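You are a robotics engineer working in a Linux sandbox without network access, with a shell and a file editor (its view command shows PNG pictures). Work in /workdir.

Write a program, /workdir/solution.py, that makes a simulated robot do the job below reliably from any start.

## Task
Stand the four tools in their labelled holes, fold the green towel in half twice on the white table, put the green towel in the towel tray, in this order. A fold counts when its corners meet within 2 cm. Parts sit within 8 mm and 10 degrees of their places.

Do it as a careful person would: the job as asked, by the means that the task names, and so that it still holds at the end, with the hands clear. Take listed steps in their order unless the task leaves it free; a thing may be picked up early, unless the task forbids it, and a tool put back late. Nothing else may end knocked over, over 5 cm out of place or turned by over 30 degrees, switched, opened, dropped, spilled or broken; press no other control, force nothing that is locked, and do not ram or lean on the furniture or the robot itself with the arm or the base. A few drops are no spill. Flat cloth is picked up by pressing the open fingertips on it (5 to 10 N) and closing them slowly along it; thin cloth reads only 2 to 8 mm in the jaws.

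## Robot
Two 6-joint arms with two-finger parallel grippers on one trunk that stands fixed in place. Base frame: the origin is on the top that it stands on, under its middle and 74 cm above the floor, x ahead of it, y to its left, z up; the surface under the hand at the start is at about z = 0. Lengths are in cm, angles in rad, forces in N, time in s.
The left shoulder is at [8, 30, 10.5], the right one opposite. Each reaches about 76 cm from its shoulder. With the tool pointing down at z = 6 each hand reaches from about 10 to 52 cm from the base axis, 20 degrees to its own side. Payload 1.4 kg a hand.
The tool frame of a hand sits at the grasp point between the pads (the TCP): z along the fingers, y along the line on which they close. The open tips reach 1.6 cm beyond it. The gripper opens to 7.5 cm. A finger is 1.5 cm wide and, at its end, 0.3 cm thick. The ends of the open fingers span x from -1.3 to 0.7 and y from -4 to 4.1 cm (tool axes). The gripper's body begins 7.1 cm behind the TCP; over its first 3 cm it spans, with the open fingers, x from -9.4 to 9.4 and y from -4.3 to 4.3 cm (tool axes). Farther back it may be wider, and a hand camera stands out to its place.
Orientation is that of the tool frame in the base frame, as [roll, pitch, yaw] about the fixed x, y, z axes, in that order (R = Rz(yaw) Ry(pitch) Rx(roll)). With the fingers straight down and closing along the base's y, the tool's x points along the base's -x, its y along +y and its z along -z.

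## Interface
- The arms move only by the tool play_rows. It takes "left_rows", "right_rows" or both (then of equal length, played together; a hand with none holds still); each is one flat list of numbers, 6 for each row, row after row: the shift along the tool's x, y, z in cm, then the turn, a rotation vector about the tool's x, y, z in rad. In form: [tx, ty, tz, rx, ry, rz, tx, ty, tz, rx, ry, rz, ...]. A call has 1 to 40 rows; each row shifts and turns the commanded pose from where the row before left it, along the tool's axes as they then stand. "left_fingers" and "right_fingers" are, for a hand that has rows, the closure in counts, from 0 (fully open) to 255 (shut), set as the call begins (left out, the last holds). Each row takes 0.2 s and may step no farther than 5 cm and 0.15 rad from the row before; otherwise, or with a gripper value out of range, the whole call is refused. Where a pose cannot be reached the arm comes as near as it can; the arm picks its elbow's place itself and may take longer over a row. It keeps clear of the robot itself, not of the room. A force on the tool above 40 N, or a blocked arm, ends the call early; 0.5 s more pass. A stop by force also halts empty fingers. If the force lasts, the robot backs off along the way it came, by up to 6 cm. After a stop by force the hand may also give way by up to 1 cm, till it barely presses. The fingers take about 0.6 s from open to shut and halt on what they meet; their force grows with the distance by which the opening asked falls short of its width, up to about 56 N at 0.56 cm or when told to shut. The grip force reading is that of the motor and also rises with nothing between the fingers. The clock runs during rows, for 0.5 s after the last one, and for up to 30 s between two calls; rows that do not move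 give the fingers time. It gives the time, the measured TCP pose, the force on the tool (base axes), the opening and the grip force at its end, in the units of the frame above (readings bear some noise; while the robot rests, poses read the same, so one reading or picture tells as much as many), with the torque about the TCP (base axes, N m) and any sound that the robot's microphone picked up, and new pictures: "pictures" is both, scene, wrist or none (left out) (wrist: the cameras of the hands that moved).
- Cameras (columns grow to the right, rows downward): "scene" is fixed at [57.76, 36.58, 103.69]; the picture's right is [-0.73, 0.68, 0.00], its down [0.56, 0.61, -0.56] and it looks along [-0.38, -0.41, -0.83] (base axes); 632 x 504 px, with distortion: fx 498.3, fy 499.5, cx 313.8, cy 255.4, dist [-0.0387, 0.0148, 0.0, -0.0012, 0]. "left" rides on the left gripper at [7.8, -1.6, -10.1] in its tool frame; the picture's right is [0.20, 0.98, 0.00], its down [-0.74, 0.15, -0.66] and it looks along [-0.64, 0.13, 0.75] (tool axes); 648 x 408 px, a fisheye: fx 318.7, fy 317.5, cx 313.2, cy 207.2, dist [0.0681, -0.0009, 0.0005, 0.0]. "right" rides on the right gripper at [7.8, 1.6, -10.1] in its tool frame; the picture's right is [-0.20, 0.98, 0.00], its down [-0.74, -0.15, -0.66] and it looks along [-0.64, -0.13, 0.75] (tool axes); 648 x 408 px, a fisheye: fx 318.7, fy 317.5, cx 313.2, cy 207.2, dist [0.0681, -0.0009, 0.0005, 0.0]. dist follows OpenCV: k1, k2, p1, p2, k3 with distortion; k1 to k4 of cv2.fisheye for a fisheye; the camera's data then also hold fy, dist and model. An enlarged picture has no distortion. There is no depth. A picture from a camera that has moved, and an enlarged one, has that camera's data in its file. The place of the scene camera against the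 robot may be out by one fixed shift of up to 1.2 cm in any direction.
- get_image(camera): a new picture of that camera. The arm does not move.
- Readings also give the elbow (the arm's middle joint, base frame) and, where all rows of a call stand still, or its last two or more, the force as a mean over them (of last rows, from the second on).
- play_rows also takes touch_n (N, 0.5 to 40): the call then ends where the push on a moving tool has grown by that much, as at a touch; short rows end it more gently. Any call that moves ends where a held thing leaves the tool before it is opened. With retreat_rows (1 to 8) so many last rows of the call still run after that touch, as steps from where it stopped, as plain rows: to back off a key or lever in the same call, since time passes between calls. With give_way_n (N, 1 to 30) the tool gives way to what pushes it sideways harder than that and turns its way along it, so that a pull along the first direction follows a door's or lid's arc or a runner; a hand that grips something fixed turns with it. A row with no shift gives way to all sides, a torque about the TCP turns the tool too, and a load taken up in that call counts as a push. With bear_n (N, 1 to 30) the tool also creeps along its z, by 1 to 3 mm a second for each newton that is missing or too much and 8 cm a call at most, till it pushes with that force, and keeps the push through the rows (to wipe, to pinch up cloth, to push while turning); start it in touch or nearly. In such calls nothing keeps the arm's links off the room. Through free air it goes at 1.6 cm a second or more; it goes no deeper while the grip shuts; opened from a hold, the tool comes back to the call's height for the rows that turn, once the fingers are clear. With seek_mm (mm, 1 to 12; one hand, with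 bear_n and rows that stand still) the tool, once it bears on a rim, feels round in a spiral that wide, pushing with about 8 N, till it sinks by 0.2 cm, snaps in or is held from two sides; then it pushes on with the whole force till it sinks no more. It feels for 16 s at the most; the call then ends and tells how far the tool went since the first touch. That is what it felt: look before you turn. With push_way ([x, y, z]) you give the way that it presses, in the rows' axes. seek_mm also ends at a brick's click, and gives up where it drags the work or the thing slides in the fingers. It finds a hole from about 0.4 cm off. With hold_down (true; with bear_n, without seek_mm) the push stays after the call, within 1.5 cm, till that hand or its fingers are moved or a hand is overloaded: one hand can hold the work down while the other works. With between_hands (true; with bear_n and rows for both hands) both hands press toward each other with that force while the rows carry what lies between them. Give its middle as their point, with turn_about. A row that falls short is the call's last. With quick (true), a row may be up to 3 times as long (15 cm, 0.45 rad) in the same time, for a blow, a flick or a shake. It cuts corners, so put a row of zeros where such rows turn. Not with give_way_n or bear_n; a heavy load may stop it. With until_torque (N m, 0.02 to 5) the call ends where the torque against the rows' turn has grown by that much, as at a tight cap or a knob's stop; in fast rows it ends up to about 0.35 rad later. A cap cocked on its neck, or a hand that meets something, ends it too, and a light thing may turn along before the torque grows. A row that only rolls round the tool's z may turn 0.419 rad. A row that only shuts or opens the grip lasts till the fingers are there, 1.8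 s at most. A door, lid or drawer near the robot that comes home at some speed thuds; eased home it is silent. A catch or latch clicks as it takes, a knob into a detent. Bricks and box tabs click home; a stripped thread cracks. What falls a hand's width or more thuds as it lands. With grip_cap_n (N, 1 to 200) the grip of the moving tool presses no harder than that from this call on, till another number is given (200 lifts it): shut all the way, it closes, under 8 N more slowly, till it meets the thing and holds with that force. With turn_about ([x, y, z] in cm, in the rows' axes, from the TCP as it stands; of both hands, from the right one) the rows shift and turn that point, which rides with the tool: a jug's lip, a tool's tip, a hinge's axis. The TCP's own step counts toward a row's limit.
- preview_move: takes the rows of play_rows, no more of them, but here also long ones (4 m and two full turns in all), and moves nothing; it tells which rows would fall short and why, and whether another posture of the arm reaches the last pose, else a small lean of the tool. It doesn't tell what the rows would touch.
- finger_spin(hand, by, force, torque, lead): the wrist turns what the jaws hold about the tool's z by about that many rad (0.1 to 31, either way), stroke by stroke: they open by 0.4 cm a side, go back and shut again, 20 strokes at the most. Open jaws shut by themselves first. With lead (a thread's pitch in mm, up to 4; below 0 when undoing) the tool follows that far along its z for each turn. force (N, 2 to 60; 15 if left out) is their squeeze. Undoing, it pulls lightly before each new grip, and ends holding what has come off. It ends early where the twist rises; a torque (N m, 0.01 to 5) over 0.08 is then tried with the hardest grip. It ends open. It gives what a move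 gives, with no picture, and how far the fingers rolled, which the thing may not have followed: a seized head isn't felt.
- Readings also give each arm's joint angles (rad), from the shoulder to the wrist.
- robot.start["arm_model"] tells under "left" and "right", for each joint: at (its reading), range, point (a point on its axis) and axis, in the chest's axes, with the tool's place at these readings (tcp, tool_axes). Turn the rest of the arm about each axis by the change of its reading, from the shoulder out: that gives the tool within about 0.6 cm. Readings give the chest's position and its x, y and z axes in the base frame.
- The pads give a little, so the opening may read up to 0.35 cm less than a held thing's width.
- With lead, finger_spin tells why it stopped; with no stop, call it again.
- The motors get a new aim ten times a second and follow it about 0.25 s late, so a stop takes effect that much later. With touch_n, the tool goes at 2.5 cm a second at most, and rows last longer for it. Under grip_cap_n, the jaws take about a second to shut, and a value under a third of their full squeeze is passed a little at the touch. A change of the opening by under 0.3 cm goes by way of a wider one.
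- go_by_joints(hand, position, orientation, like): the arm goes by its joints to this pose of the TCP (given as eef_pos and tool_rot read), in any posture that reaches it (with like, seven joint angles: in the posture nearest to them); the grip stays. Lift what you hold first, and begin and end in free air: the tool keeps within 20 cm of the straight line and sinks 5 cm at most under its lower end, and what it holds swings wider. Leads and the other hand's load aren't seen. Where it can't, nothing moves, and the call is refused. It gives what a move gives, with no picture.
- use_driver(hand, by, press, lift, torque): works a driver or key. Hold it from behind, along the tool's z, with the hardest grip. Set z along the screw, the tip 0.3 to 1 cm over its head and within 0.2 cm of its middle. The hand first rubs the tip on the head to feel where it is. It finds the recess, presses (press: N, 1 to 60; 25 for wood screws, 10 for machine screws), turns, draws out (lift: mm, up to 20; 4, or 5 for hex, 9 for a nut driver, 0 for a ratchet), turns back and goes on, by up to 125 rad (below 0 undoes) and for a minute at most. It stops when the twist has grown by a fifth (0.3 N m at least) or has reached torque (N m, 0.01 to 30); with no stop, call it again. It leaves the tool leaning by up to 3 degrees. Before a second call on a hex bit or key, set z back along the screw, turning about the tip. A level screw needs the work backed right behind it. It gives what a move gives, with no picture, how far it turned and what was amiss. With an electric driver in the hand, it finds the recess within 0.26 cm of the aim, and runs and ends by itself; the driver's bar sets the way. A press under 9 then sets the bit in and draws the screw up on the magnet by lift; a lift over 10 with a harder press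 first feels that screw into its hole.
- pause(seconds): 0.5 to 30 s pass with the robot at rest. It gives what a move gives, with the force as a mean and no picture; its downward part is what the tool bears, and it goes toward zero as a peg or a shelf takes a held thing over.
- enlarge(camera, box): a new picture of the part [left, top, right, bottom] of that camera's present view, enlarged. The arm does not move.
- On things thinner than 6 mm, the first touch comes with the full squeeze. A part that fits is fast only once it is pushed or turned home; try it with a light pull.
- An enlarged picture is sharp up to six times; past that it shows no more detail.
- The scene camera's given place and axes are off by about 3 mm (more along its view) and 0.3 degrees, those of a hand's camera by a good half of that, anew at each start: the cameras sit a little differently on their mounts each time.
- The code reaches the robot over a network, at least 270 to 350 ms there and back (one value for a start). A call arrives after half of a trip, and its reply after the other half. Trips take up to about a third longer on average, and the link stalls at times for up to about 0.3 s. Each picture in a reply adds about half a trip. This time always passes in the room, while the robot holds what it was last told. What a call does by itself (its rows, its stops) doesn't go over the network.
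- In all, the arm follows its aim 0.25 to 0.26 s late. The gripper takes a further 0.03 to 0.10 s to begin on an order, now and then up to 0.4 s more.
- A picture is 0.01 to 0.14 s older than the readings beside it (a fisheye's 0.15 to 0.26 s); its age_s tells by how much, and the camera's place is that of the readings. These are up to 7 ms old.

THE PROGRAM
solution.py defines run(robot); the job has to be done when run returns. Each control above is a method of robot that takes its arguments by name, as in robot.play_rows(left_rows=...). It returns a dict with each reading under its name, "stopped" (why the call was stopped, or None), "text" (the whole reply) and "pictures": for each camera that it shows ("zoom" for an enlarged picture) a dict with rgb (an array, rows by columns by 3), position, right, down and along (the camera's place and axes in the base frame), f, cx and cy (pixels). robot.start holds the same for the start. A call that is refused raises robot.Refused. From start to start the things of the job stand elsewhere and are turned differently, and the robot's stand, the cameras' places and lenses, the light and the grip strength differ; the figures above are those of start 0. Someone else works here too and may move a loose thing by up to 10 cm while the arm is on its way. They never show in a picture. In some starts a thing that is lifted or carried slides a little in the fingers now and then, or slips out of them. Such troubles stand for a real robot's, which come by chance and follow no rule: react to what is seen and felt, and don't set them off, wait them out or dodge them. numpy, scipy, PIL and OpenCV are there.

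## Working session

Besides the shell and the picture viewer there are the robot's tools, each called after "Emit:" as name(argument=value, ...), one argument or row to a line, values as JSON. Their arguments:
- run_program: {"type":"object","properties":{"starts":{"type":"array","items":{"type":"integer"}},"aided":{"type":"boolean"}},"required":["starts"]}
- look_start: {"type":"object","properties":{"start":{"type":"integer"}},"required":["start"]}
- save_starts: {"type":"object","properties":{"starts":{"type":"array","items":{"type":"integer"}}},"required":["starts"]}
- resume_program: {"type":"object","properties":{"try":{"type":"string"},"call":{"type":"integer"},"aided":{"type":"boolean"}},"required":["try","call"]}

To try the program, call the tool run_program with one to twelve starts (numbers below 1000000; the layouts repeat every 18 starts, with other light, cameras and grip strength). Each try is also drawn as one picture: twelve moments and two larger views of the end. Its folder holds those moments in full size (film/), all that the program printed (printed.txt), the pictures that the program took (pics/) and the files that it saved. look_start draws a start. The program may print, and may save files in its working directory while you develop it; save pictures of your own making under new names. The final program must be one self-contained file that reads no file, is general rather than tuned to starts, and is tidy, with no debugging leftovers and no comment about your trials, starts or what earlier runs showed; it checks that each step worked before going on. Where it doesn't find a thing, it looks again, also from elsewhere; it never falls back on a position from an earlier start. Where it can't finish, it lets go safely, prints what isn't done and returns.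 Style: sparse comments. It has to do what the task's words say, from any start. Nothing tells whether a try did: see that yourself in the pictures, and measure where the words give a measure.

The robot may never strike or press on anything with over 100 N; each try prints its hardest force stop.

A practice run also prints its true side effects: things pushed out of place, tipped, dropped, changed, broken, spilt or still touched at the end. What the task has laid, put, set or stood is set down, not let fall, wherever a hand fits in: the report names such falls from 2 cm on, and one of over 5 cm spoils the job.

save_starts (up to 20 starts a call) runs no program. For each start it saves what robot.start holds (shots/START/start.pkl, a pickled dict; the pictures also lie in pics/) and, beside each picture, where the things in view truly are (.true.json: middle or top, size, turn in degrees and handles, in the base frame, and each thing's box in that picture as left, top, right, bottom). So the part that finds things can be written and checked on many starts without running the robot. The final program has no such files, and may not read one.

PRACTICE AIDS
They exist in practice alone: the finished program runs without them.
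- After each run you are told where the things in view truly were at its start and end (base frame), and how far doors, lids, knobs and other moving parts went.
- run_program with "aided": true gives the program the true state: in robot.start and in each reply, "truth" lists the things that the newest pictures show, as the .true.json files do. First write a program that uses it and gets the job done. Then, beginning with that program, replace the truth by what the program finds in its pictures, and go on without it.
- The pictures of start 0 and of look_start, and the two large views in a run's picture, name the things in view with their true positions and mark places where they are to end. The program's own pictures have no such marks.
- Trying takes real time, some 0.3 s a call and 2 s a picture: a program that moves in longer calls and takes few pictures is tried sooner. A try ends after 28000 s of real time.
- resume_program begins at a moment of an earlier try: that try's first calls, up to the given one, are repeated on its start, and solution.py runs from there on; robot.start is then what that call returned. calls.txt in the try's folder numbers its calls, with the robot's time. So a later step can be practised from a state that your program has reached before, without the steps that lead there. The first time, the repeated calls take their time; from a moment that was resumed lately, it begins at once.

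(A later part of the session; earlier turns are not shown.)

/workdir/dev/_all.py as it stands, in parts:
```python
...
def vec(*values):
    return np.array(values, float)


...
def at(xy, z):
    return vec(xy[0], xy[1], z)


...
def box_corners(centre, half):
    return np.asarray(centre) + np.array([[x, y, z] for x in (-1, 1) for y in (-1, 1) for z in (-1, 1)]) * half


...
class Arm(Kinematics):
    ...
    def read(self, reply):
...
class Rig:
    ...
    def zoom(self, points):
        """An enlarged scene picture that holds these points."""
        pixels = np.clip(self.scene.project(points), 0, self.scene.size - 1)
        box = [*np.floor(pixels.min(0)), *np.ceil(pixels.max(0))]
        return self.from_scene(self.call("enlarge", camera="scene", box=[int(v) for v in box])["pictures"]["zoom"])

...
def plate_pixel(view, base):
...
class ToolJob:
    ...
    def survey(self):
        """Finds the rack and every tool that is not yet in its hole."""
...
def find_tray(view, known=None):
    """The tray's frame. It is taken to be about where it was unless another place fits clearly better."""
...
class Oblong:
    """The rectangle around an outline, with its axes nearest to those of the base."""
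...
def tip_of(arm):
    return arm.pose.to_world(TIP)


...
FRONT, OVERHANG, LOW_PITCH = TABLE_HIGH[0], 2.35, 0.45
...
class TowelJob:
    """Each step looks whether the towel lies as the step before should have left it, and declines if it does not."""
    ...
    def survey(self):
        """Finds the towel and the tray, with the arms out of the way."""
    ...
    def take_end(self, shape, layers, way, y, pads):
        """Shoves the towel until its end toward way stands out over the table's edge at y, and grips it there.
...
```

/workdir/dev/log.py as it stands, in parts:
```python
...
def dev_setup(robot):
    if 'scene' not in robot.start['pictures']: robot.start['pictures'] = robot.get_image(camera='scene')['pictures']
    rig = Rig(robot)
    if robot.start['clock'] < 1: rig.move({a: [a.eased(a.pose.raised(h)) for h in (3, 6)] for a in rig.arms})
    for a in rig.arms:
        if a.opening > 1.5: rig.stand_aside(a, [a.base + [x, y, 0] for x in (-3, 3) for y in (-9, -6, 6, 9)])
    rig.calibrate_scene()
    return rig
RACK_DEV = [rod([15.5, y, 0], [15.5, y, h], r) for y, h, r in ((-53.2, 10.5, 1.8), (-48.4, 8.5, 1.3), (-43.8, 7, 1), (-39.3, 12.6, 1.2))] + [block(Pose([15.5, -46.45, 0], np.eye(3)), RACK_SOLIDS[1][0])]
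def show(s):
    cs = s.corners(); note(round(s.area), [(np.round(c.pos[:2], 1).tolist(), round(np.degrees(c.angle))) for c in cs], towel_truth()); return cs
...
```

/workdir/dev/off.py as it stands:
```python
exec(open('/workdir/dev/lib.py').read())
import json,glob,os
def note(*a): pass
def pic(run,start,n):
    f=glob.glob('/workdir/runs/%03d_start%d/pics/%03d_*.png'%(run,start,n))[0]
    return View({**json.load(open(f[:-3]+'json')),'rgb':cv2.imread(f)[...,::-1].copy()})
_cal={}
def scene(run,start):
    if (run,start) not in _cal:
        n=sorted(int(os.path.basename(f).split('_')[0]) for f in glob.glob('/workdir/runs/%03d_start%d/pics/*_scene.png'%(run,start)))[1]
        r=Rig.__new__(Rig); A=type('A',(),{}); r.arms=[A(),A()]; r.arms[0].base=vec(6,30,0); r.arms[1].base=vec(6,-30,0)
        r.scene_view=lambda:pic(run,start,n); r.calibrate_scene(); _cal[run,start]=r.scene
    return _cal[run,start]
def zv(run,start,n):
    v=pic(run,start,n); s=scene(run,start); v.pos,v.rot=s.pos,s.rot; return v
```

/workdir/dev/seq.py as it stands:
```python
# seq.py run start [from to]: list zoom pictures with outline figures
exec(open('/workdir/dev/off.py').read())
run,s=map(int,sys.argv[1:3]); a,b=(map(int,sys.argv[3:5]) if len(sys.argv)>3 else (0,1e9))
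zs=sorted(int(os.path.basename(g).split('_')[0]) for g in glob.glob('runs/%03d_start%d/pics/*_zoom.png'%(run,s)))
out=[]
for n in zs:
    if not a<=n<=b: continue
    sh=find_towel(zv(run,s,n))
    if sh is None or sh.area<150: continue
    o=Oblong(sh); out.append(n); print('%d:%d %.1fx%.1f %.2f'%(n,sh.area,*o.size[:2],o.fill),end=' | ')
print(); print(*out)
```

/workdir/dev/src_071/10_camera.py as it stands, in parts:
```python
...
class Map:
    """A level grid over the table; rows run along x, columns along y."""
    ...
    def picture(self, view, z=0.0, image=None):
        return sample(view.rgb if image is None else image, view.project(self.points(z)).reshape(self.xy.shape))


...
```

View /workdir/v/m.png

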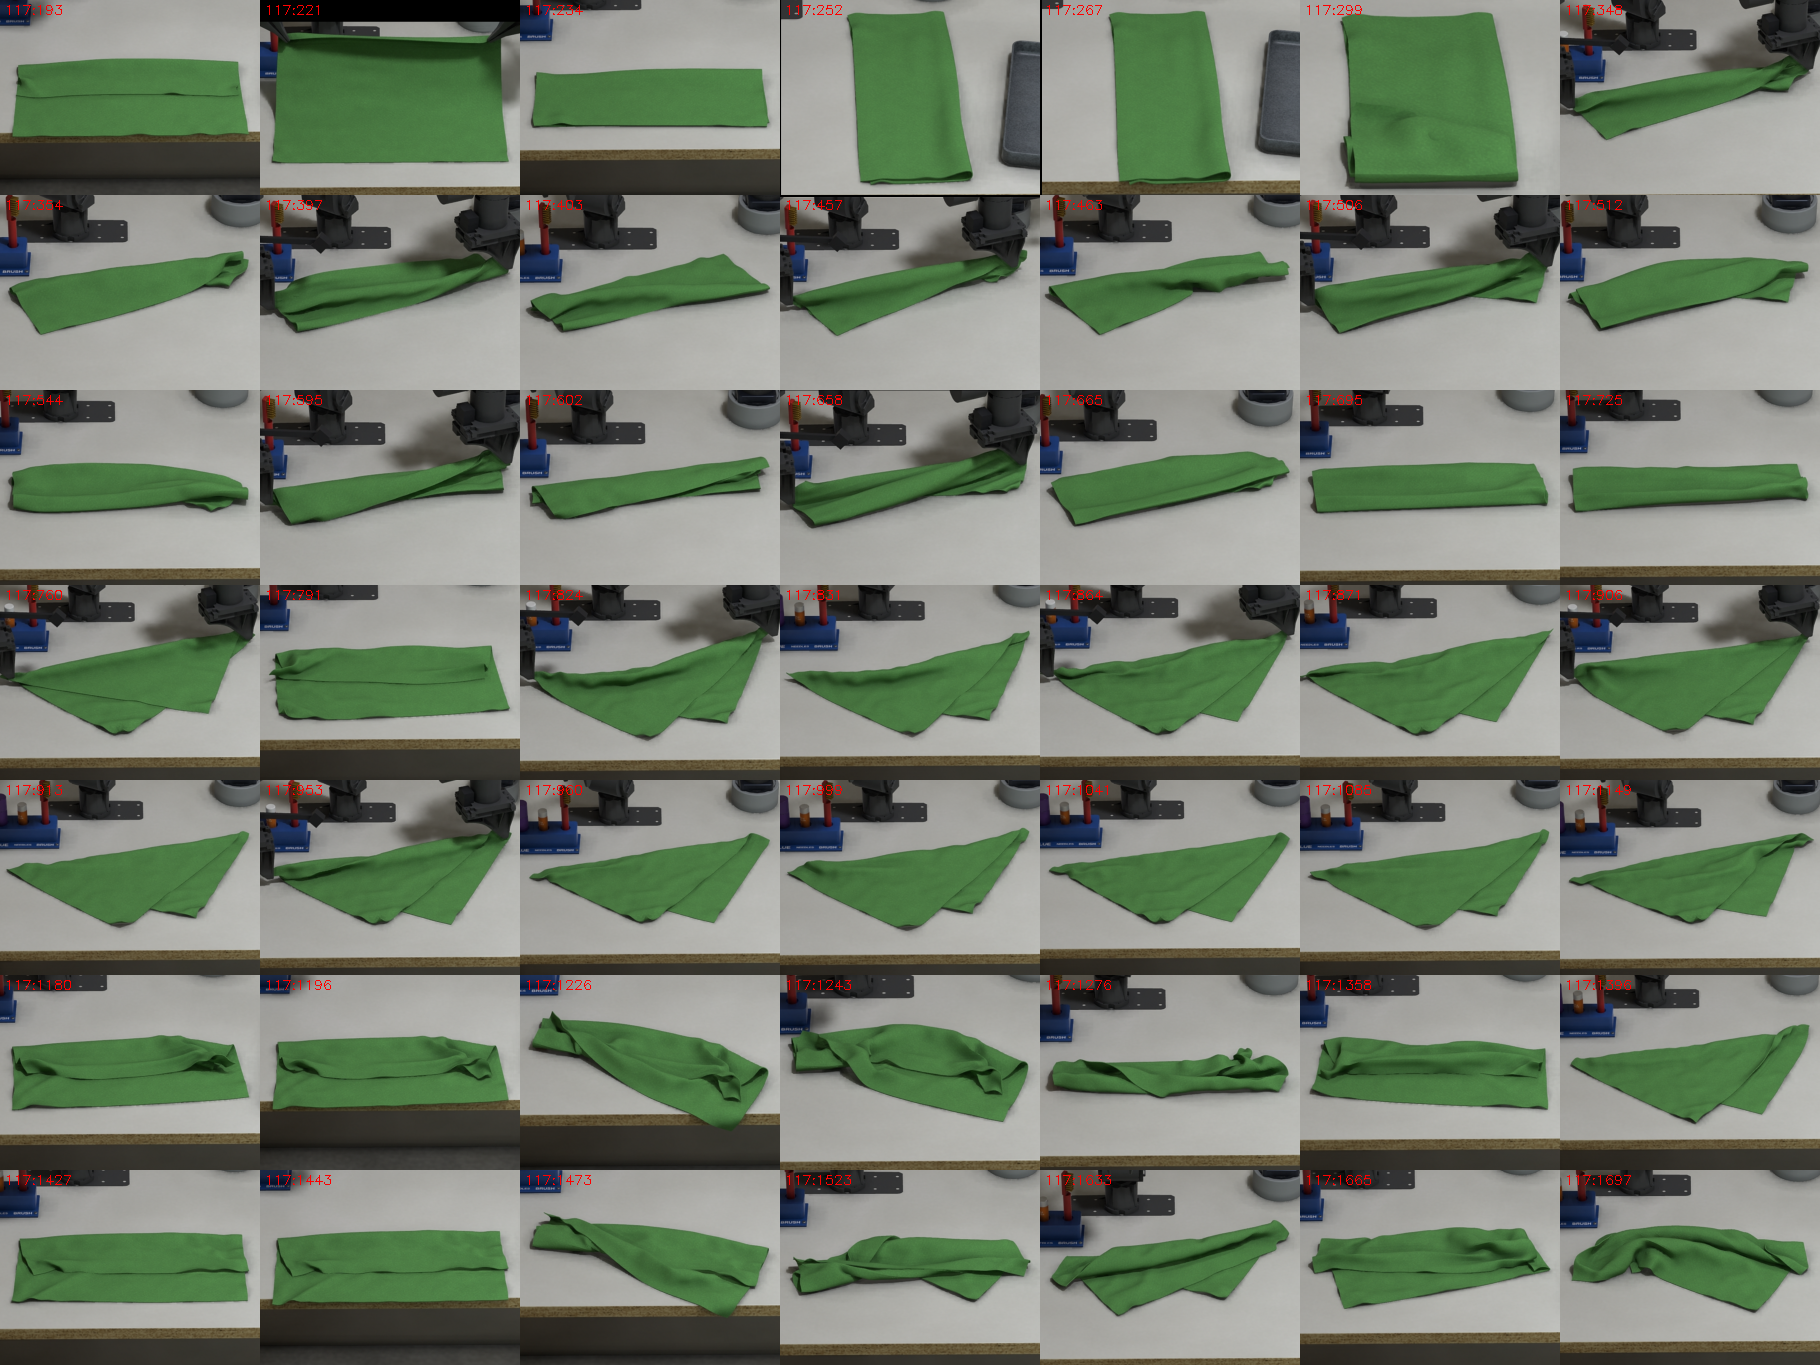

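```bash
cd /workdir && ls runs/071_start117; sed -n 255,296p runs/071_start117/calls.txt | cut -c1-220; ls runs/071_start117/pics | grep png | awk -F_ '($1>260&&$1<300)||($1>1190&&$1<1230)||($1>1440&&$1<1475)' | sort -n | tr '\n' ' '
```

```text
calls.txt
film
film.png
pics
printed.txt
solution.py
255 576.5 s play_rows
256 576.8 s get_image
257 578.8 s enlarge
258 585.3 s play_rows
259 585.6 s get_image
260 587.4 s play_rows
261 588.4 s play_rows
262 589.3 s play_rows
263 590.3 s play_rows
264 593.9 s play_rows
265 595.3 s play_rows
266 596.7 s play_rows
267 598.1 s play_rows
268 599.5 s play_rows
269 600.8 s play_rows
270 602.2 s play_rows
271 602.5 s get_image
272 604.0 s play_rows
273 608.2 s play_rows
274 609.7 s play_rows
275 611.1 s play_rows
276 619.9 s play_rows
277 622.9 s play_rows
278 629.0 s play_rows
279 629.2 s get_image
280 631.8 s play_rows
281 632.1 s get_image
282 634.5 s play_rows
283 636.9 s play_rows
284 637.2 s get_image
285 639.8 s play_rows
286 640.0 s get_image
287 642.2 s play_rows
288 642.5 s get_image
289 646.3 s play_rows
290 647.3 s play_rows
291 648.2 s play_rows
292 655.4 s play_rows
293 656.4 s play_rows
294 658.2 s play_rows
295 660.6 s play_rows
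296 667.2 s play_rows
266_scene.png 267_zoom.png 271_left.png 281_right.png 298_scene.png 299_zoom.png 1195_scene.png 1196_zoom.png 1200_left.png 1209_right.png 1225_scene.png 1226_zoom.png 1442_scene.png 1443_zoom.png 1447_left.png 1456_right.png 1472_scene.png 1473_zoom.png 
```

```bash
cd /workdir && awk '{printf "%s %s %s | ", $1,$2,substr($4,1,4)}' <(sed -n 222,258p runs/071_start117/calls.txt); cat runs/071_start117/printed.txt; python3 dev/pm.py 4 450 71_117 267 full 271 281 crop 299 1196 full 1200 1209 crop 1226 1443 full 1447 1456 crop 1473
```

```text
222 504.3 play | 223 505.7 play | 224 506.9 play | 225 511.4 play | 226 511.7 get_ | 227 513.6 enla | 228 518.9 play | 229 519.9 play | 230 522.5 play | 231 522.7 get_ | 232 524.8 play | 233 526.4 play | 234 529.0 play | 235 530.0 play | 236 530.9 play | 237 535.4 play | 238 536.4 play | 239 538.9 play | 240 539.2 get_ | 241 541.2 play | 242 542.8 play | 243 545.4 play | 244 546.3 play | 245 547.3 play | 246 549.1 play | 247 550.1 play | 248 555.9 play | 249 557.4 play | 250 563.8 play | 251 565.1 play | 252 567.1 play | 253 569.1 play | 254 573.4 play | 255 576.5 play | 256 576.8 get_ | 257 578.8 enla | 258 585.3 play | Trying again: the left hand does not hold the towel
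Trying again: the left hand does not hold the towel
Trying again: the right hand does not hold the towel
Trying again: the left hand does not hold the towel
Trying again: the towel is no longer as it was
Not done: the towel is not folded twice
Not done: the folded towel is not in the tray
```

View /workdir/v/m.png

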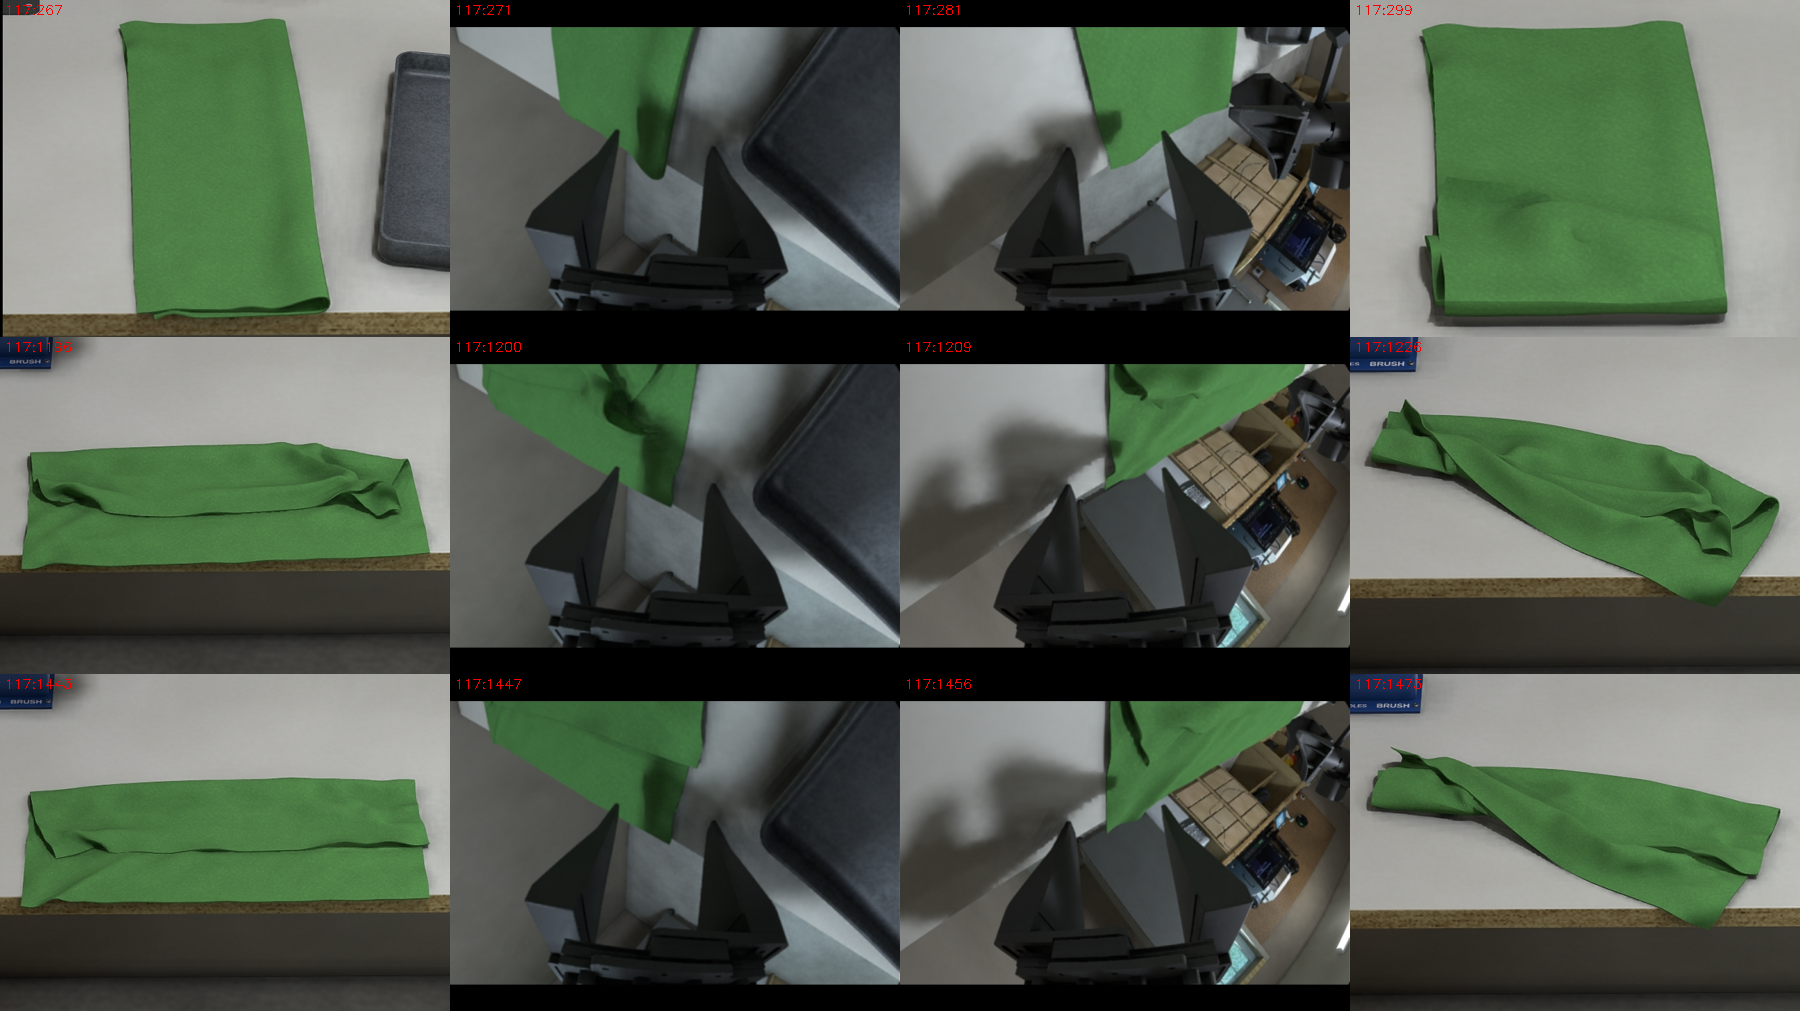

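```bash
cd /workdir && cat build.py dev/e26.py; sed -n 1,47p dev/log.py; sed -n 61,140p dev/log.py
```

```text
import glob,sys,re
# build.py final | build.py dev [experiment file]
src=''.join(open(f).read() for f in sorted(glob.glob('/workdir/src/*.py')))
if sys.argv[1]=='final':
    src=''.join(l for l in src.splitlines(True) if not re.match(r'\s*note\(',l) and not l.rstrip().endswith('#DEV'))
    src=src.rstrip()+'\n'
else:
    src+=open('/workdir/dev/log.py').read()
    if len(sys.argv)>2: src+='\n'+open(sys.argv[2]).read()
    src+='''
_run = run
def run(robot):
    global ROBOT
    ROBOT = Logged(robot); t = _tm.time()
    import contextlib
    with open('notes.txt', 'w', buffering=1) as f, contextlib.redirect_stdout(f):
        try: pick_variant(); _run(ROBOT)
        except Stop: print('STOPPED')
        finally: print('END', *spread4(), 'real time %.0f cpu %.0f' % (_tm.time() - t, _tm.process_time()))
    print(spread4()[-1])
'''
compile(src,'solution.py','exec')
open('/workdir/solution.py','w').write(src)
MAX_HUNTS = 6; MAX_REAL = 1800; VERBOSE = False
import pickle as _pk, time as _tm, os as _os, traceback as _tb
np.set_printoptions(precision=2, suppress=True, linewidth=200)
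TRUTH = {}
class Logged:
    def __init__(self, robot):
        self._r = robot; self.start = robot.start; self.Refused = robot.Refused; self.n = 0
        self.f = open('log.pkl', 'wb'); self._put('start', {}, robot.start); self.clock = 0
    def _put(self, name, kw, r):
        for t in r.get('truth') or []: TRUTH[t['name']] = t
        self.clock = r.get('clock', getattr(self, 'clock', 0))
        rr = dict(r)
        rr['pictures'] = {c: {**p, 'rgb': cv2.imencode('.png', p['rgb'], [cv2.IMWRITE_PNG_COMPRESSION, 1])[1]} for c, p in (r.get('pictures') or {}).items()}
        _pk.dump((self.n, name, kw, rr), self.f); self.f.flush()
    def __getattr__(self, name):
        def f(**kw):
            self.n += 1
            r = getattr(self._r, name)(**kw)
            self._put(name, kw, r)
            short = [l for l in r['text'].split('\n') if 'out of reach' in l or 'sound' in l or 'left the' in l]
            if (r['stopped'] and 'touch_n' not in kw) or short: print('   !', self.n, r['stopped'], short)
            return r
        return f
def note(*a):
    print('[%d %.0fs]' % (ROBOT.n, ROBOT.clock), *[round(float(x), 3) if isinstance(x, (float, np.floating)) else x for x in a])
def towel_truth():
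    t = TRUTH.get('green towel')
    return (t['own_corners'], t['lies_open'], t['top_z']) if t else None
def truth_of(tool):
    for k, t in TRUTH.items():
        if tool.name in k: return t['centre'], t['tilt'], t['foot_top_z'][0]
def dev_setup(robot):
    if 'scene' not in robot.start['pictures']: robot.start['pictures'] = robot.get_image(camera='scene')['pictures']
    rig = Rig(robot)
    if robot.start['clock'] < 1: rig.move({a: [a.eased(a.pose.raised(h)) for h in (3, 6)] for a in rig.arms})
    for a in rig.arms:
        if a.opening > 1.5: rig.stand_aside(a, [a.base + [x, y, 0] for x in (-3, 3) for y in (-9, -6, 6, 9)])
    rig.calibrate_scene()
    return rig
RACK_DEV = [rod([15.5, y, 0], [15.5, y, h], r) for y, h, r in ((-53.2, 10.5, 1.8), (-48.4, 8.5, 1.3), (-43.8, 7, 1), (-39.3, 12.6, 1.2))] + [block(Pose([15.5, -46.45, 0], np.eye(3)), RACK_SOLIDS[1][0])]

def show(s):
    cs = s.corners(); note(round(s.area), [(np.round(c.pos[:2], 1).tolist(), round(np.degrees(c.angle))) for c in cs], towel_truth()); return cs
def dev_hands(rig):
    H = Hands(rig); H.obstacles = RACK_DEV
    for a in rig.arms: H.yaws[a] = a.joints[0] - a.joints[5]
    return H
VERBOSE = False
    for a, p in pinches.items():
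        for s in (-1, 1):
            try:
                H.rig.travel(Space(a, H.around(a), 4.5), reaching(a, p.point + s * d * way + 3.5 * UP, p.yaw), jaws=p.jaws, rest=1); H.rig.hand_view(a); note('pics hover', a.name, s)
            except Failed as e: print('hover', e)
def dev_stage(job):
    note('==', job.steps[job.stage].__name__, job.tries)
    if job.stage == STOP_AT or job.tries[0] > MAX_HUNTS or _tm.time() - T0 > MAX_REAL: raise Stop()
def tail(extra=''):
    print(' ' * 1700); print(extra, towel_truth(), cdiff()[-1] if towel_truth() else '')
P = {}
def spread4():
    if not towel_truth(): return ['']
    c = np.array(towel_truth()[0]); return 'rel', (c - c.mean(0)).round(1).tolist(), 'max %.1f %.1f' % (cdist(c[:, :2], c[:, :2]).max(), cdist(c, c).max())
_note = note
def note(*a):
    import io, contextlib
    b = io.StringIO()
    with contextlib.redirect_stdout(b): _note(*a)
    import re
    print(re.sub(r'(\d\.\d{3})\d+', r'\1', b.getvalue().replace('np.float64', '').replace('array', '').rstrip()))
def C(): return np.array(towel_truth()[0])
def Cs(): return C().round(1).tolist() if towel_truth() else ''
T0 = _tm.time(); MAX_REAL = 2400
def dev_look(H, arms, what):
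    if VERBOSE:
        for a in arms: H.rig.hand_view(a)
        if VERBOSE > 1: H.rig.zoom(box_corners(at(TRUTH['green towel']['centre'], 2), [12, 13, 2]))
    note(what, [tip_of(a).round(1).tolist() for a in arms], Cs())
TRAYS = [(28.4,19.9),(28.8,22.7),(31,21.3),(28.2,20.7),(30,16.4),(32.7,21.3),(32.5,20.6),(27.2,21.5),(33,21.9),(33.7,18.7),(31.5,18.1),(27.2,22),(29.1,18.9),(27.1,22.9),(32.7,19.7),(26.6,19.6),(33.5,18.3),(27.1,19.1)]
VARIANTS = {}
def pick_variant():
    if 'tray' in TRUTH:
        P.update(VARIANTS.get(int(np.argmin(cdist([TRUTH['tray']['top'][:2]], TRAYS))), {})); print('VARIANT', P)
```

```bash
cd /workdir && cat > dev/e27.py <<'E'
VERBOSE = 2
def run(robot):
    rig = dev_setup(robot); J = TowelJob(rig); J.hands.fixtures = RACK_DEV; J.tray = find_tray(rig.scene)
    shape = J.survey(); show(shape)
    try: J.take_end(shape, 2, Oblong(shape).ahead, -6, {J.right: (14, 0, 0)})
    except Failed as e: print(e)
    rig.zoom(box_corners(at(tip_of(rig.left), 1), [5, 5, 3]))
E
python3 build.py dev dev/e27.py; for s in 113 116 118 122; do python3 dev/seq.py 71 $s; done
```

```text
5:255 14.5x23.5 0.75 | 33:255 14.5x23.5 0.75 | 60:255 14.5x23.5 0.75 | 85:255 14.5x23.5 0.75 | 114:271 14.5x26.3 0.71 | 165:269 20.5x16.7 0.78 | 201:658 28.3x39.4 0.59 | 244:567 16.4x39.5 0.87 | 274:344 14.4x40.7 0.59 | 309:548 21.2x44.4 0.58 | 338:733 19.2x40.6 0.94 | 355:727 19.1x40.3 0.94 | 372:728 19.2x40.2 0.94 | 388:728 19.3x40.3 0.94 | 414:994 25.8x42.8 0.90 | 417:1003 25.9x43.0 0.90 | 430:584 15.0x40.4 0.97 | 450:577 40.1x15.7 0.92 | 469:582 40.0x15.4 0.95 | 486:576 39.4x15.2 0.96 | 502:584 40.2x15.1 0.97 | 529:432 32.7x16.5 0.80 | 541:305 20.0x15.7 0.98 | 558:306 20.1x15.6 0.97 | 593:305 19.8x15.8 0.98 | 
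5 33 60 85 114 165 201 244 274 309 338 355 372 388 414 417 430 450 469 486 502 529 541 558 593
127:307 15.4x27.6 0.72 | 177:696 22.8x44.3 0.69 | 183:698 22.4x46.6 0.67 | 211:689 22.1x46.2 0.68 | 246:641 19.4x39.7 0.83 | 276:469 18.8x38.4 0.65 | 299:462 18.4x38.5 0.65 | 347:685 26.2x46.1 0.57 | 373:774 20.2x39.8 0.96 | 389:778 20.7x39.5 0.95 | 415:1379 35.5x45.9 0.85 | 428:591 15.3x39.9 0.97 | 447:568 39.8x14.9 0.96 | 466:580 40.9x15.0 0.95 | 493:421 30.5x15.5 0.89 | 505:303 20.6x15.0 0.98 | 525:305 20.7x15.1 0.98 | 560:313 21.0x15.1 0.99 | 
127 177 183 211 246 276 299 347 373 389 415 428 447 466 493 505 525 560
115:311 15.9x26.8 0.73 | 152:778 26.9x45.6 0.64 | 180:812 21.4x39.4 0.96 | 197:805 21.2x39.6 0.96 | 224:1510 37.9x43.0 0.93 | 237:614 15.9x39.9 0.97 | 256:581 40.9x14.7 0.97 | 273:584 40.7x15.1 0.95 | 291:577 40.2x14.7 0.98 | 311:589 41.1x14.7 0.97 | 338:407 28.8x15.1 0.94 | 351:312 20.9x15.0 0.99 | 370:315 21.0x15.0 1.00 | 406:320 21.2x15.7 0.96 | 
115 152 180 197 224 237 256 273 291 311 338 351 370 406
111:308 16.3x26.1 0.72 | 124:308 16.3x26.1 0.72 | 148:308 16.3x26.1 0.72 | 178:308 16.3x26.1 0.73 | 194:308 16.3x26.1 0.72 | 231:308 16.3x26.1 0.72 | 275:307 16.1x26.1 0.73 | 309:738 42.2x28.9 0.61 | 315:726 41.4x29.4 0.60 | 362:718 23.8x45.9 0.66 | 398:735 18.9x40.0 0.97 | 414:735 19.1x39.6 0.97 | 440:1499 37.3x44.5 0.90 | 452:604 15.8x40.3 0.95 | 470:583 40.3x15.3 0.95 | 488:589 40.7x15.2 0.95 | 515:396 27.5x15.7 0.92 | 527:308 20.8x15.2 0.98 | 546:310 20.6x15.3 0.98 | 581:321 20.1x16.4 0.97 | 
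111 124 148 178 194 231 275 309 315 362 398 414 440 452 470 488 515 527 546 581
```

Emit:
resume_program(
  try="071_start117",
  call=227,
  aided=true,
)

```text
start 117: the program ran to its end; ended at 628 s after 68 calls; force stops 0; side effects: tw towel is still touched; picture: runs/072_start117/film.png
truly, at the start (base frame, cm): plate cleaner bottle middle [34.2, -31.4, 5.8], turned 68.0 degrees; bed glue tube middle [41.4, -32.8, 4.6], turned 80.0 degrees; nozzle needle tube middle [33.7, -38.6, 3.7], turned 81.0 degrees; nozzle brush middle [38.2, -50.8, 1.0], turned -93.0 degrees; green towel middle [26.6, -9.2, 1.6], its own corners [[21.3, -13.7, 0.1], [30.3, -19.5, 1.0], [28.5, 3.7, 0.1], [23.9, 1.1, 0.1]], 24% lying open; tray top [33.7, 18.7, 0.4], turned 80.0 degrees; towel tray middle [33.7, 18.7, 1.3], turned 80.0 degrees; red motor plug middle [35.3, 43.8, 0.6], turned -180.0 degrees; blue motor plug middle [40.0, 48.8, 0.6], turned -180.0 degrees; green motor plug middle [25.9, 44.8, 0.6], turned -180.0 degrees; yellow motor plug middle [30.6, 49.8, 0.6], turned -180.0 degrees
truly, at the end (base frame, cm): plate cleaner bottle middle [15.4, -53.4, 6.2], turned 8.0 degrees; bed glue tube middle [15.5, -48.3, 5.0], turned 19.0 degrees; nozzle needle tube middle [15.5, -43.9, 4.1], turned 41.0 degrees; nozzle brush middle [15.7, -39.3, 6.9], turned -21.0 degrees; green towel middle [31.8, -6.4, 0.3], its own corners [[12.4, -13.6, 0.5], [12.4, -13.5, 0.3], [51.6, -11.7, 0.5], [51.3, -13.0, 1.6]], 51% lying open; white table top [15.5, -14.0, 0.0], turned -90.0 degrees; tray top [33.7, 18.7, 0.4], turned 80.0 degrees; towel tray middle [33.7, 18.7, 1.3], turned 80.0 degrees
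max 39.2 39.2
```

```bash
cd /workdir && cut -c1-230 runs/072_start117/notes.txt; ls runs/072_start117/pics | grep png | sort -n | tail -12 | tr '\n' ' '; python3 dev/pm.py 3 560 72_117 full l-3 l-2 l-1 z-3 r-1 z-1
```

```text
VARIANT {}
[2 0s] scene shift [-0.31  0.28  0.45] [False, True]
[4 0s] 584 [([12.3, -12.5], 93), ([51.3, -12.8], 96), ([51.1, 1.3], 107), ([11.8, 1.6], 87)] ([[11.9, -13.1, 0.5], [11.9, -12.9, 0.3], [51.4, -11.9, 0.1], [50.8, -13.2, 0.1]], 0.51, 1.6)
[4 0s] end [51.71  1.82  0.  ] [ 52.12 -13.02   0.  ] [51.92 -5.6   0.01] [[11.9, -13.1, 0.5], [11.9, -12.9, 0.3], [51.4, -11.9, 0.1], [50.8, -13.2, 0.1]]
[16 540s] lag [([-1.38, -0.18,  0.  ])]
[17 541s] lag [([ 0.03, -0.06,  0.  ])]
[17 541s] shoved [(([33.57, -5.82,  0.2 ]), ([3.5, 1.5, 8.5]), 0.501)] [[8.5, -13.0, 0.4], [8.6, -12.9, 0.3], [47.1, -12.1, 0.1], [46.4, -13.4, 0.1]]
[23 549s] end [47.59  1.62  0.  ] [ 47.7  -13.23   0.  ] [47.64 -5.81 -0.01] [[8.5, -13.0, 0.4], [8.6, -12.9, 0.3], [47.2, -12.1, 0.1], [46.5, -13.4, 0.2]]
[32 569s] lag [([ 1.99, -0.01,  0.  ])]
[33 570s] lag [([ 0.04, -0.01,  0.  ])]
[33 570s] shoved [(([38.06, -6.02,  0.31]), ([-6. , -1.8,  6.2]), 0.243)] [[12.1, -13.6, 0.5], [12.1, -13.5, 0.3], [51.6, -12.1, 0.1], [51.0, -13.4, 0.2]]
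[39 578s] end [51.68  1.67  0.  ] [ 52.36 -13.22   0.  ] [52.02 -5.78  0.02] [[12.1, -13.6, 0.5], [12.1, -13.5, 0.3], [51.6, -12.1, 0.0], [51.0, -13.4, 0.1]]
[43 590s] match [ 1.1 -1.3] 0.932
[46 596s] felt left 0.094 0.1 [51.42  2.11 -0.21]
[52 606s] match [-0.7 -0.3] 0.936
[55 612s] felt right -0.296 0.1 [ 51.82 -15.36  -0.6 ]
[62 617s] around [[51.4, -2.2, -0.2], [51.8, -11.2, -0.8]] [[12.1, -13.6, 0.5], [12.1, -13.5, 0.3], [51.6, -12.1, 0.0], [51.0, -13.4, 0.1]]
[64 626s] gripped [0.03, 0.18] [([-0.08, -3.83,  0.09]), ([-0.36,  2.16, -0.3 ])] 8.898
[67 626s] clamped [[51.6, -2.2, -0.3], [52.0, -11.1, -0.2]] [[12.4, -13.6, 0.5], [12.4, -13.5, 0.3], [51.6, -11.7, 0.5], [51.3, -13.0, 1.6]]
the left hand does not hold the towel
END rel [[-19.5, -0.7, -0.2], [-19.5, -0.6, -0.4], [19.7, 1.2, -0.2], [19.4, -0.1, 0.9]] max 39.2 39.2 real time 145 cpu 9
294_zoom.png 309_scene.png 310_zoom.png 314_left.png 323_right.png 332_left.png 333_right.png 334_zoom.png 337_left.png 338_right.png 339_zoom.png 340_zoom.png 
```

View /workdir/v/m.png

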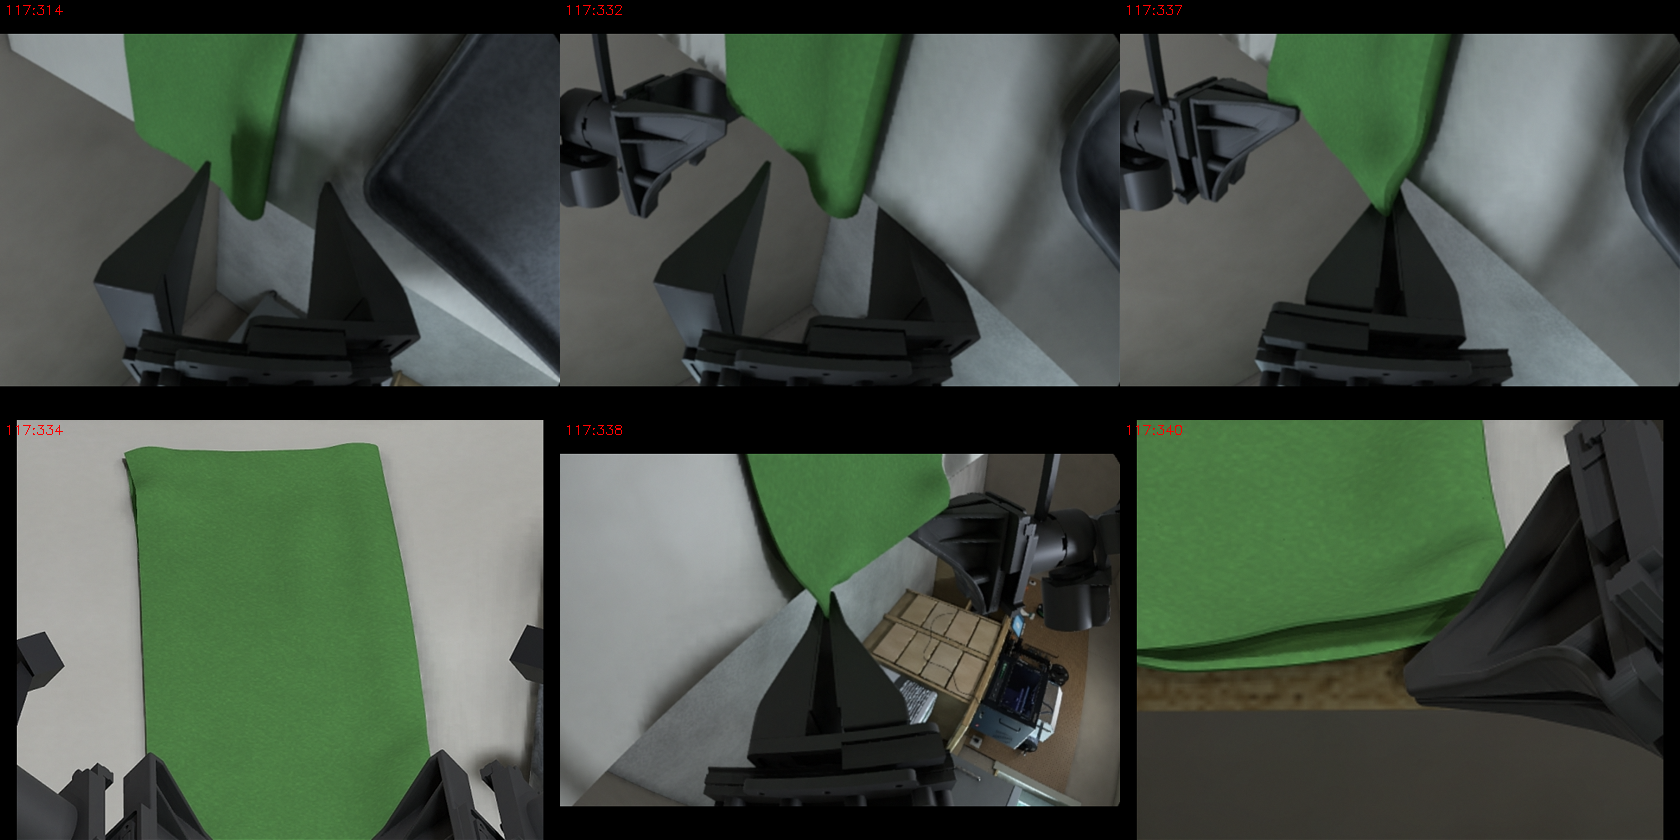

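```bash
cd /workdir && cat src/10_camera.py | sed -n 1,95p; cat > dev/t12.py <<'E'
exec(open('/workdir/dev/off.py').read())
def edge_x(view,y):
    area=Map([FRONT-3,y-6],[FRONT+3,y+6],0.05)
    pic=area.picture(view).min(2).astype(np.float32)
    g=-np.gradient(ndimage.gaussian_filter1d(np.median(pic,1),3))
    return round(float(area.xy[np.argmax(g),0,0]-FRONT),2),int(g.max()*10)
for run,ss in ((70,range(101,113)),(71,range(113,125))):
    for s in ss:
        v=scene(run,s); print(s,v.pos,[plate_pixel(v,b) is not None for b in (vec(6,30,0),vec(6,-30,0))],[edge_x(v,y) for y in (-38,-18,0,20)])
E
python3 dev/t12.py; python3 dev/pm.py 4 450 71_113 430 502 529 541 593 71_118 338 351 370 406 71_122 452 527 581
```

```text
class View:
    """A picture together with the camera that took it."""

    def __init__(self, picture):
        self.rgb = picture["rgb"]
        self.pos = np.array(picture["position"], float)
        axes = np.column_stack([picture[k] for k in ("right", "down", "along")])
        self.rot = turn(rotvec(axes))
        self.focal = vec(picture["f"], picture.get("fy", picture["f"]))
        self.centre = vec(picture["cx"], picture["cy"])
        self.dist = np.array(picture.get("dist", np.zeros(5)), float)
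        self.fisheye = picture.get("model") == "fisheye"
        self.size = vec(self.rgb.shape[1], self.rgb.shape[0])
        self.hsv = None
        self.blind = np.zeros(self.rgb.shape[:2], bool)

    def bend(self, xy):
        r2 = (xy ** 2).sum(-1, keepdims=True)
        k1, k2, p1, p2, k3 = self.dist
        x, y = xy[..., :1], xy[..., 1:]
        skew = np.concatenate([2 * p1 * x * y + p2 * (r2 + 2 * x * x), p1 * (r2 + 2 * y * y) + 2 * p2 * x * y], -1)
        return xy * (1 + r2 * (k1 + r2 * (k2 + r2 * k3))) + skew

    def fisheye_gain(self, angle):
        return 1 + sum(k * angle ** (2 * i + 2) for i, k in enumerate(self.dist))

    def project(self, points):
        c = (np.asarray(points, float) - self.pos) @ self.rot
        if self.fisheye:
            r = np.maximum(np.linalg.norm(c[..., :2], axis=-1, keepdims=True), 1e-9)
            angle = np.arctan2(r, c[..., 2:])
            xy = c[..., :2] / r * angle * self.fisheye_gain(angle)
        else:
            xy = self.bend(c[..., :2] / np.maximum(c[..., 2:], 1e-3))
        return xy * self.focal + self.centre

    def rays(self, pixels):
        seen = (np.asarray(pixels, float) - self.centre) / self.focal
        if self.fisheye:
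            angle = r = np.maximum(np.linalg.norm(seen, axis=-1, keepdims=True), 1e-9)
            for _ in range(8):
                angle = r / self.fisheye_gain(angle)
            c = np.concatenate([seen / r * np.sin(angle), np.cos(angle)], -1)
        else:
            xy = seen
            for _ in range(6):
                xy = xy + seen - self.bend(xy)
            c = unit(np.concatenate([xy, np.ones_like(xy[..., :1])], -1))
        return c @ self.rot.T

    def on_level(self, pixels, z=0.0):
        d = self.rays(pixels)
        return self.pos + d * (z - self.pos[2]) / np.minimum(d[..., 2:], -1e-3)

    def scale(self, point):
        """Pixels per cm at the point."""
        return self.focal[0] / norm(point - self.pos)

    def shows(self, pixels, margin=0):
        return np.all((pixels >= margin) & (pixels <= self.size - 1 - margin), -1)

    def hides(self, points):
        return sample((~self.blind).astype(np.float32), self.project(points)) < 0.5

    def covered_by(self, points):
        mask = np.zeros(self.rgb.shape[:2], np.uint8)
        hull = cv2.convexHull(np.round(np.clip(self.project(points), -5000, 5000)).astype(np.int32))
        return cv2.fillConvexPoly(mask, hull, 1) > 0


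class Map:
    """A level grid over the table; rows run along x, columns along y."""

    def __init__(self, low, high, cell):
        self.low, self.cell = np.asarray(low, float)[:2], cell
        axes = [np.arange(self.low[i], high[i], cell) for i in (0, 1)]
        self.xy = np.stack(np.meshgrid(*axes, indexing="ij"), -1)

    def points(self, z=0.0):
        return np.c_[self.xy.reshape(-1, 2), np.full(self.xy[..., 0].size, z)]

    def cells(self, xy):
        return (np.asarray(xy, float)[..., :2] - self.low) / self.cell

    def picture(self, view, z=0.0, image=None):
        return sample(view.rgb if image is None else image, view.project(self.points(z)).reshape(self.xy.shape))


def sample(image, pixels):
    pixels = np.asarray(pixels, np.float32)
    if pixels.ndim == 2:
        return sample(image, pixels[None])[0]
    return cv2.remap(image, pixels, None, cv2.INTER_LINEAR)


101 [123.84 -22.33 110.08] [True, True] [(0.7, 116), (0.65, 126), (0.55, 143), (0.5, 143)]
102 [107.36  36.84 113.88] [True, True] [(0.5, 102), (0.45, 115), (0.5, 128), (0.45, 143)]
103 [ 62.74  40.5  101.94] [True, True] [(0.6, 111), (0.55, 118), (0.5, 109), (-3.0, 0)]
104 [ 80.71 -51.28  95.2 ] [True, True] [(0.6, 84), (0.55, 88), (0.55, 89), (0.55, 85)]
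105 [ 96.69 -40.89  82.67] [True, True] [(0.6, 136), (0.55, 156), (0.5, 158), (0.45, 167)]
106 [89.2  -5.05 95.52] [True, True] [(0.45, 97), (0.45, 109), (0.45, 120), (0.45, 117)]
107 [79.54 44.15 82.14] [True, True] [(0.55, 126), (0.5, 138), (0.55, 152), (0.55, 162)]
108 [ 83.77 -47.17  93.86] [True, True] [(0.5, 104), (0.5, 112), (0.55, 115), (0.55, 117)]
109 [ 92.83 -44.01  87.75] [True, True] [(0.5, 125), (0.5, 141), (0.5, 143), (0.5, 149)]
110 [137.2  -19.46  90.02] [True, True] [(0.75, 93), (0.75, 115), (0.75, 129), (0.75, 144)]
111 [ 56.9   95.66 103.47] [True, True] [(0.4, 93), (0.4, 112), (0.35, 133), (0.3, 111)]
112 [ 98.42 -41.57  80.25] [True, True] [(0.7, 101), (0.65, 116), (0.65, 119), (0.65, 126)]
113 [ 75.54 -48.06 101.2 ] [True, True] [(0.45, 94), (0.45, 97), (0.5, 99), (0.5, 93)]
114 [ 81.11  -3.14 103.56] [True, True] [(0.5, 107), (0.45, 118), (0.45, 128), (0.45, 133)]
115 [91.8  10.18 90.9 ] [True, True] [(0.55, 149), (0.55, 171), (0.6, 172), (0.6, 179)]
116 [158.98  33.34 119.55] [True, True] [(0.65, 92), (0.65, 109), (0.6, 116), (0.6, 130)]
117 [212.91 -23.58 136.55] [True, True] [(1.05, 64), (0.85, 80), (1.0, 84), (1.2, 61)]
118 [167.54  -0.57 115.33] [True, True] [(0.8, 78), (0.75, 95), (0.7, 100), (0.7, 111)]
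119 [115.82 -42.02 114.67] [True, True] [(0.65, 83), (0.6, 93), (0.65, 96), (0.65, 100)]
120 [ 97.94 -24.55 132.94] [True, True] [(0.45, 114), (0.5, 126), (0.5, 133), (0.55, 135)]
121 [ 68.39  36.57 101.1 ] [True, True] [(0.55, 95), (0.55, 101), (0.5, 108), (0.5, 117)]
122 [133.28 -40.94  91.01] [True, True] [(0.75, 64), (0.7, 73), (0.65, 74), (0.6, 75)]
123 [ 69.19 -47.88 105.59] [True, True] [(0.45, 120), (0.45, 126), (0.5, 133), (0.5, 123)]
124 [ 56.77  35.18 105.86] [True, True] [(0.4, 104), (0.35, 94), (0.3, 104), (0.3, 103)]
```

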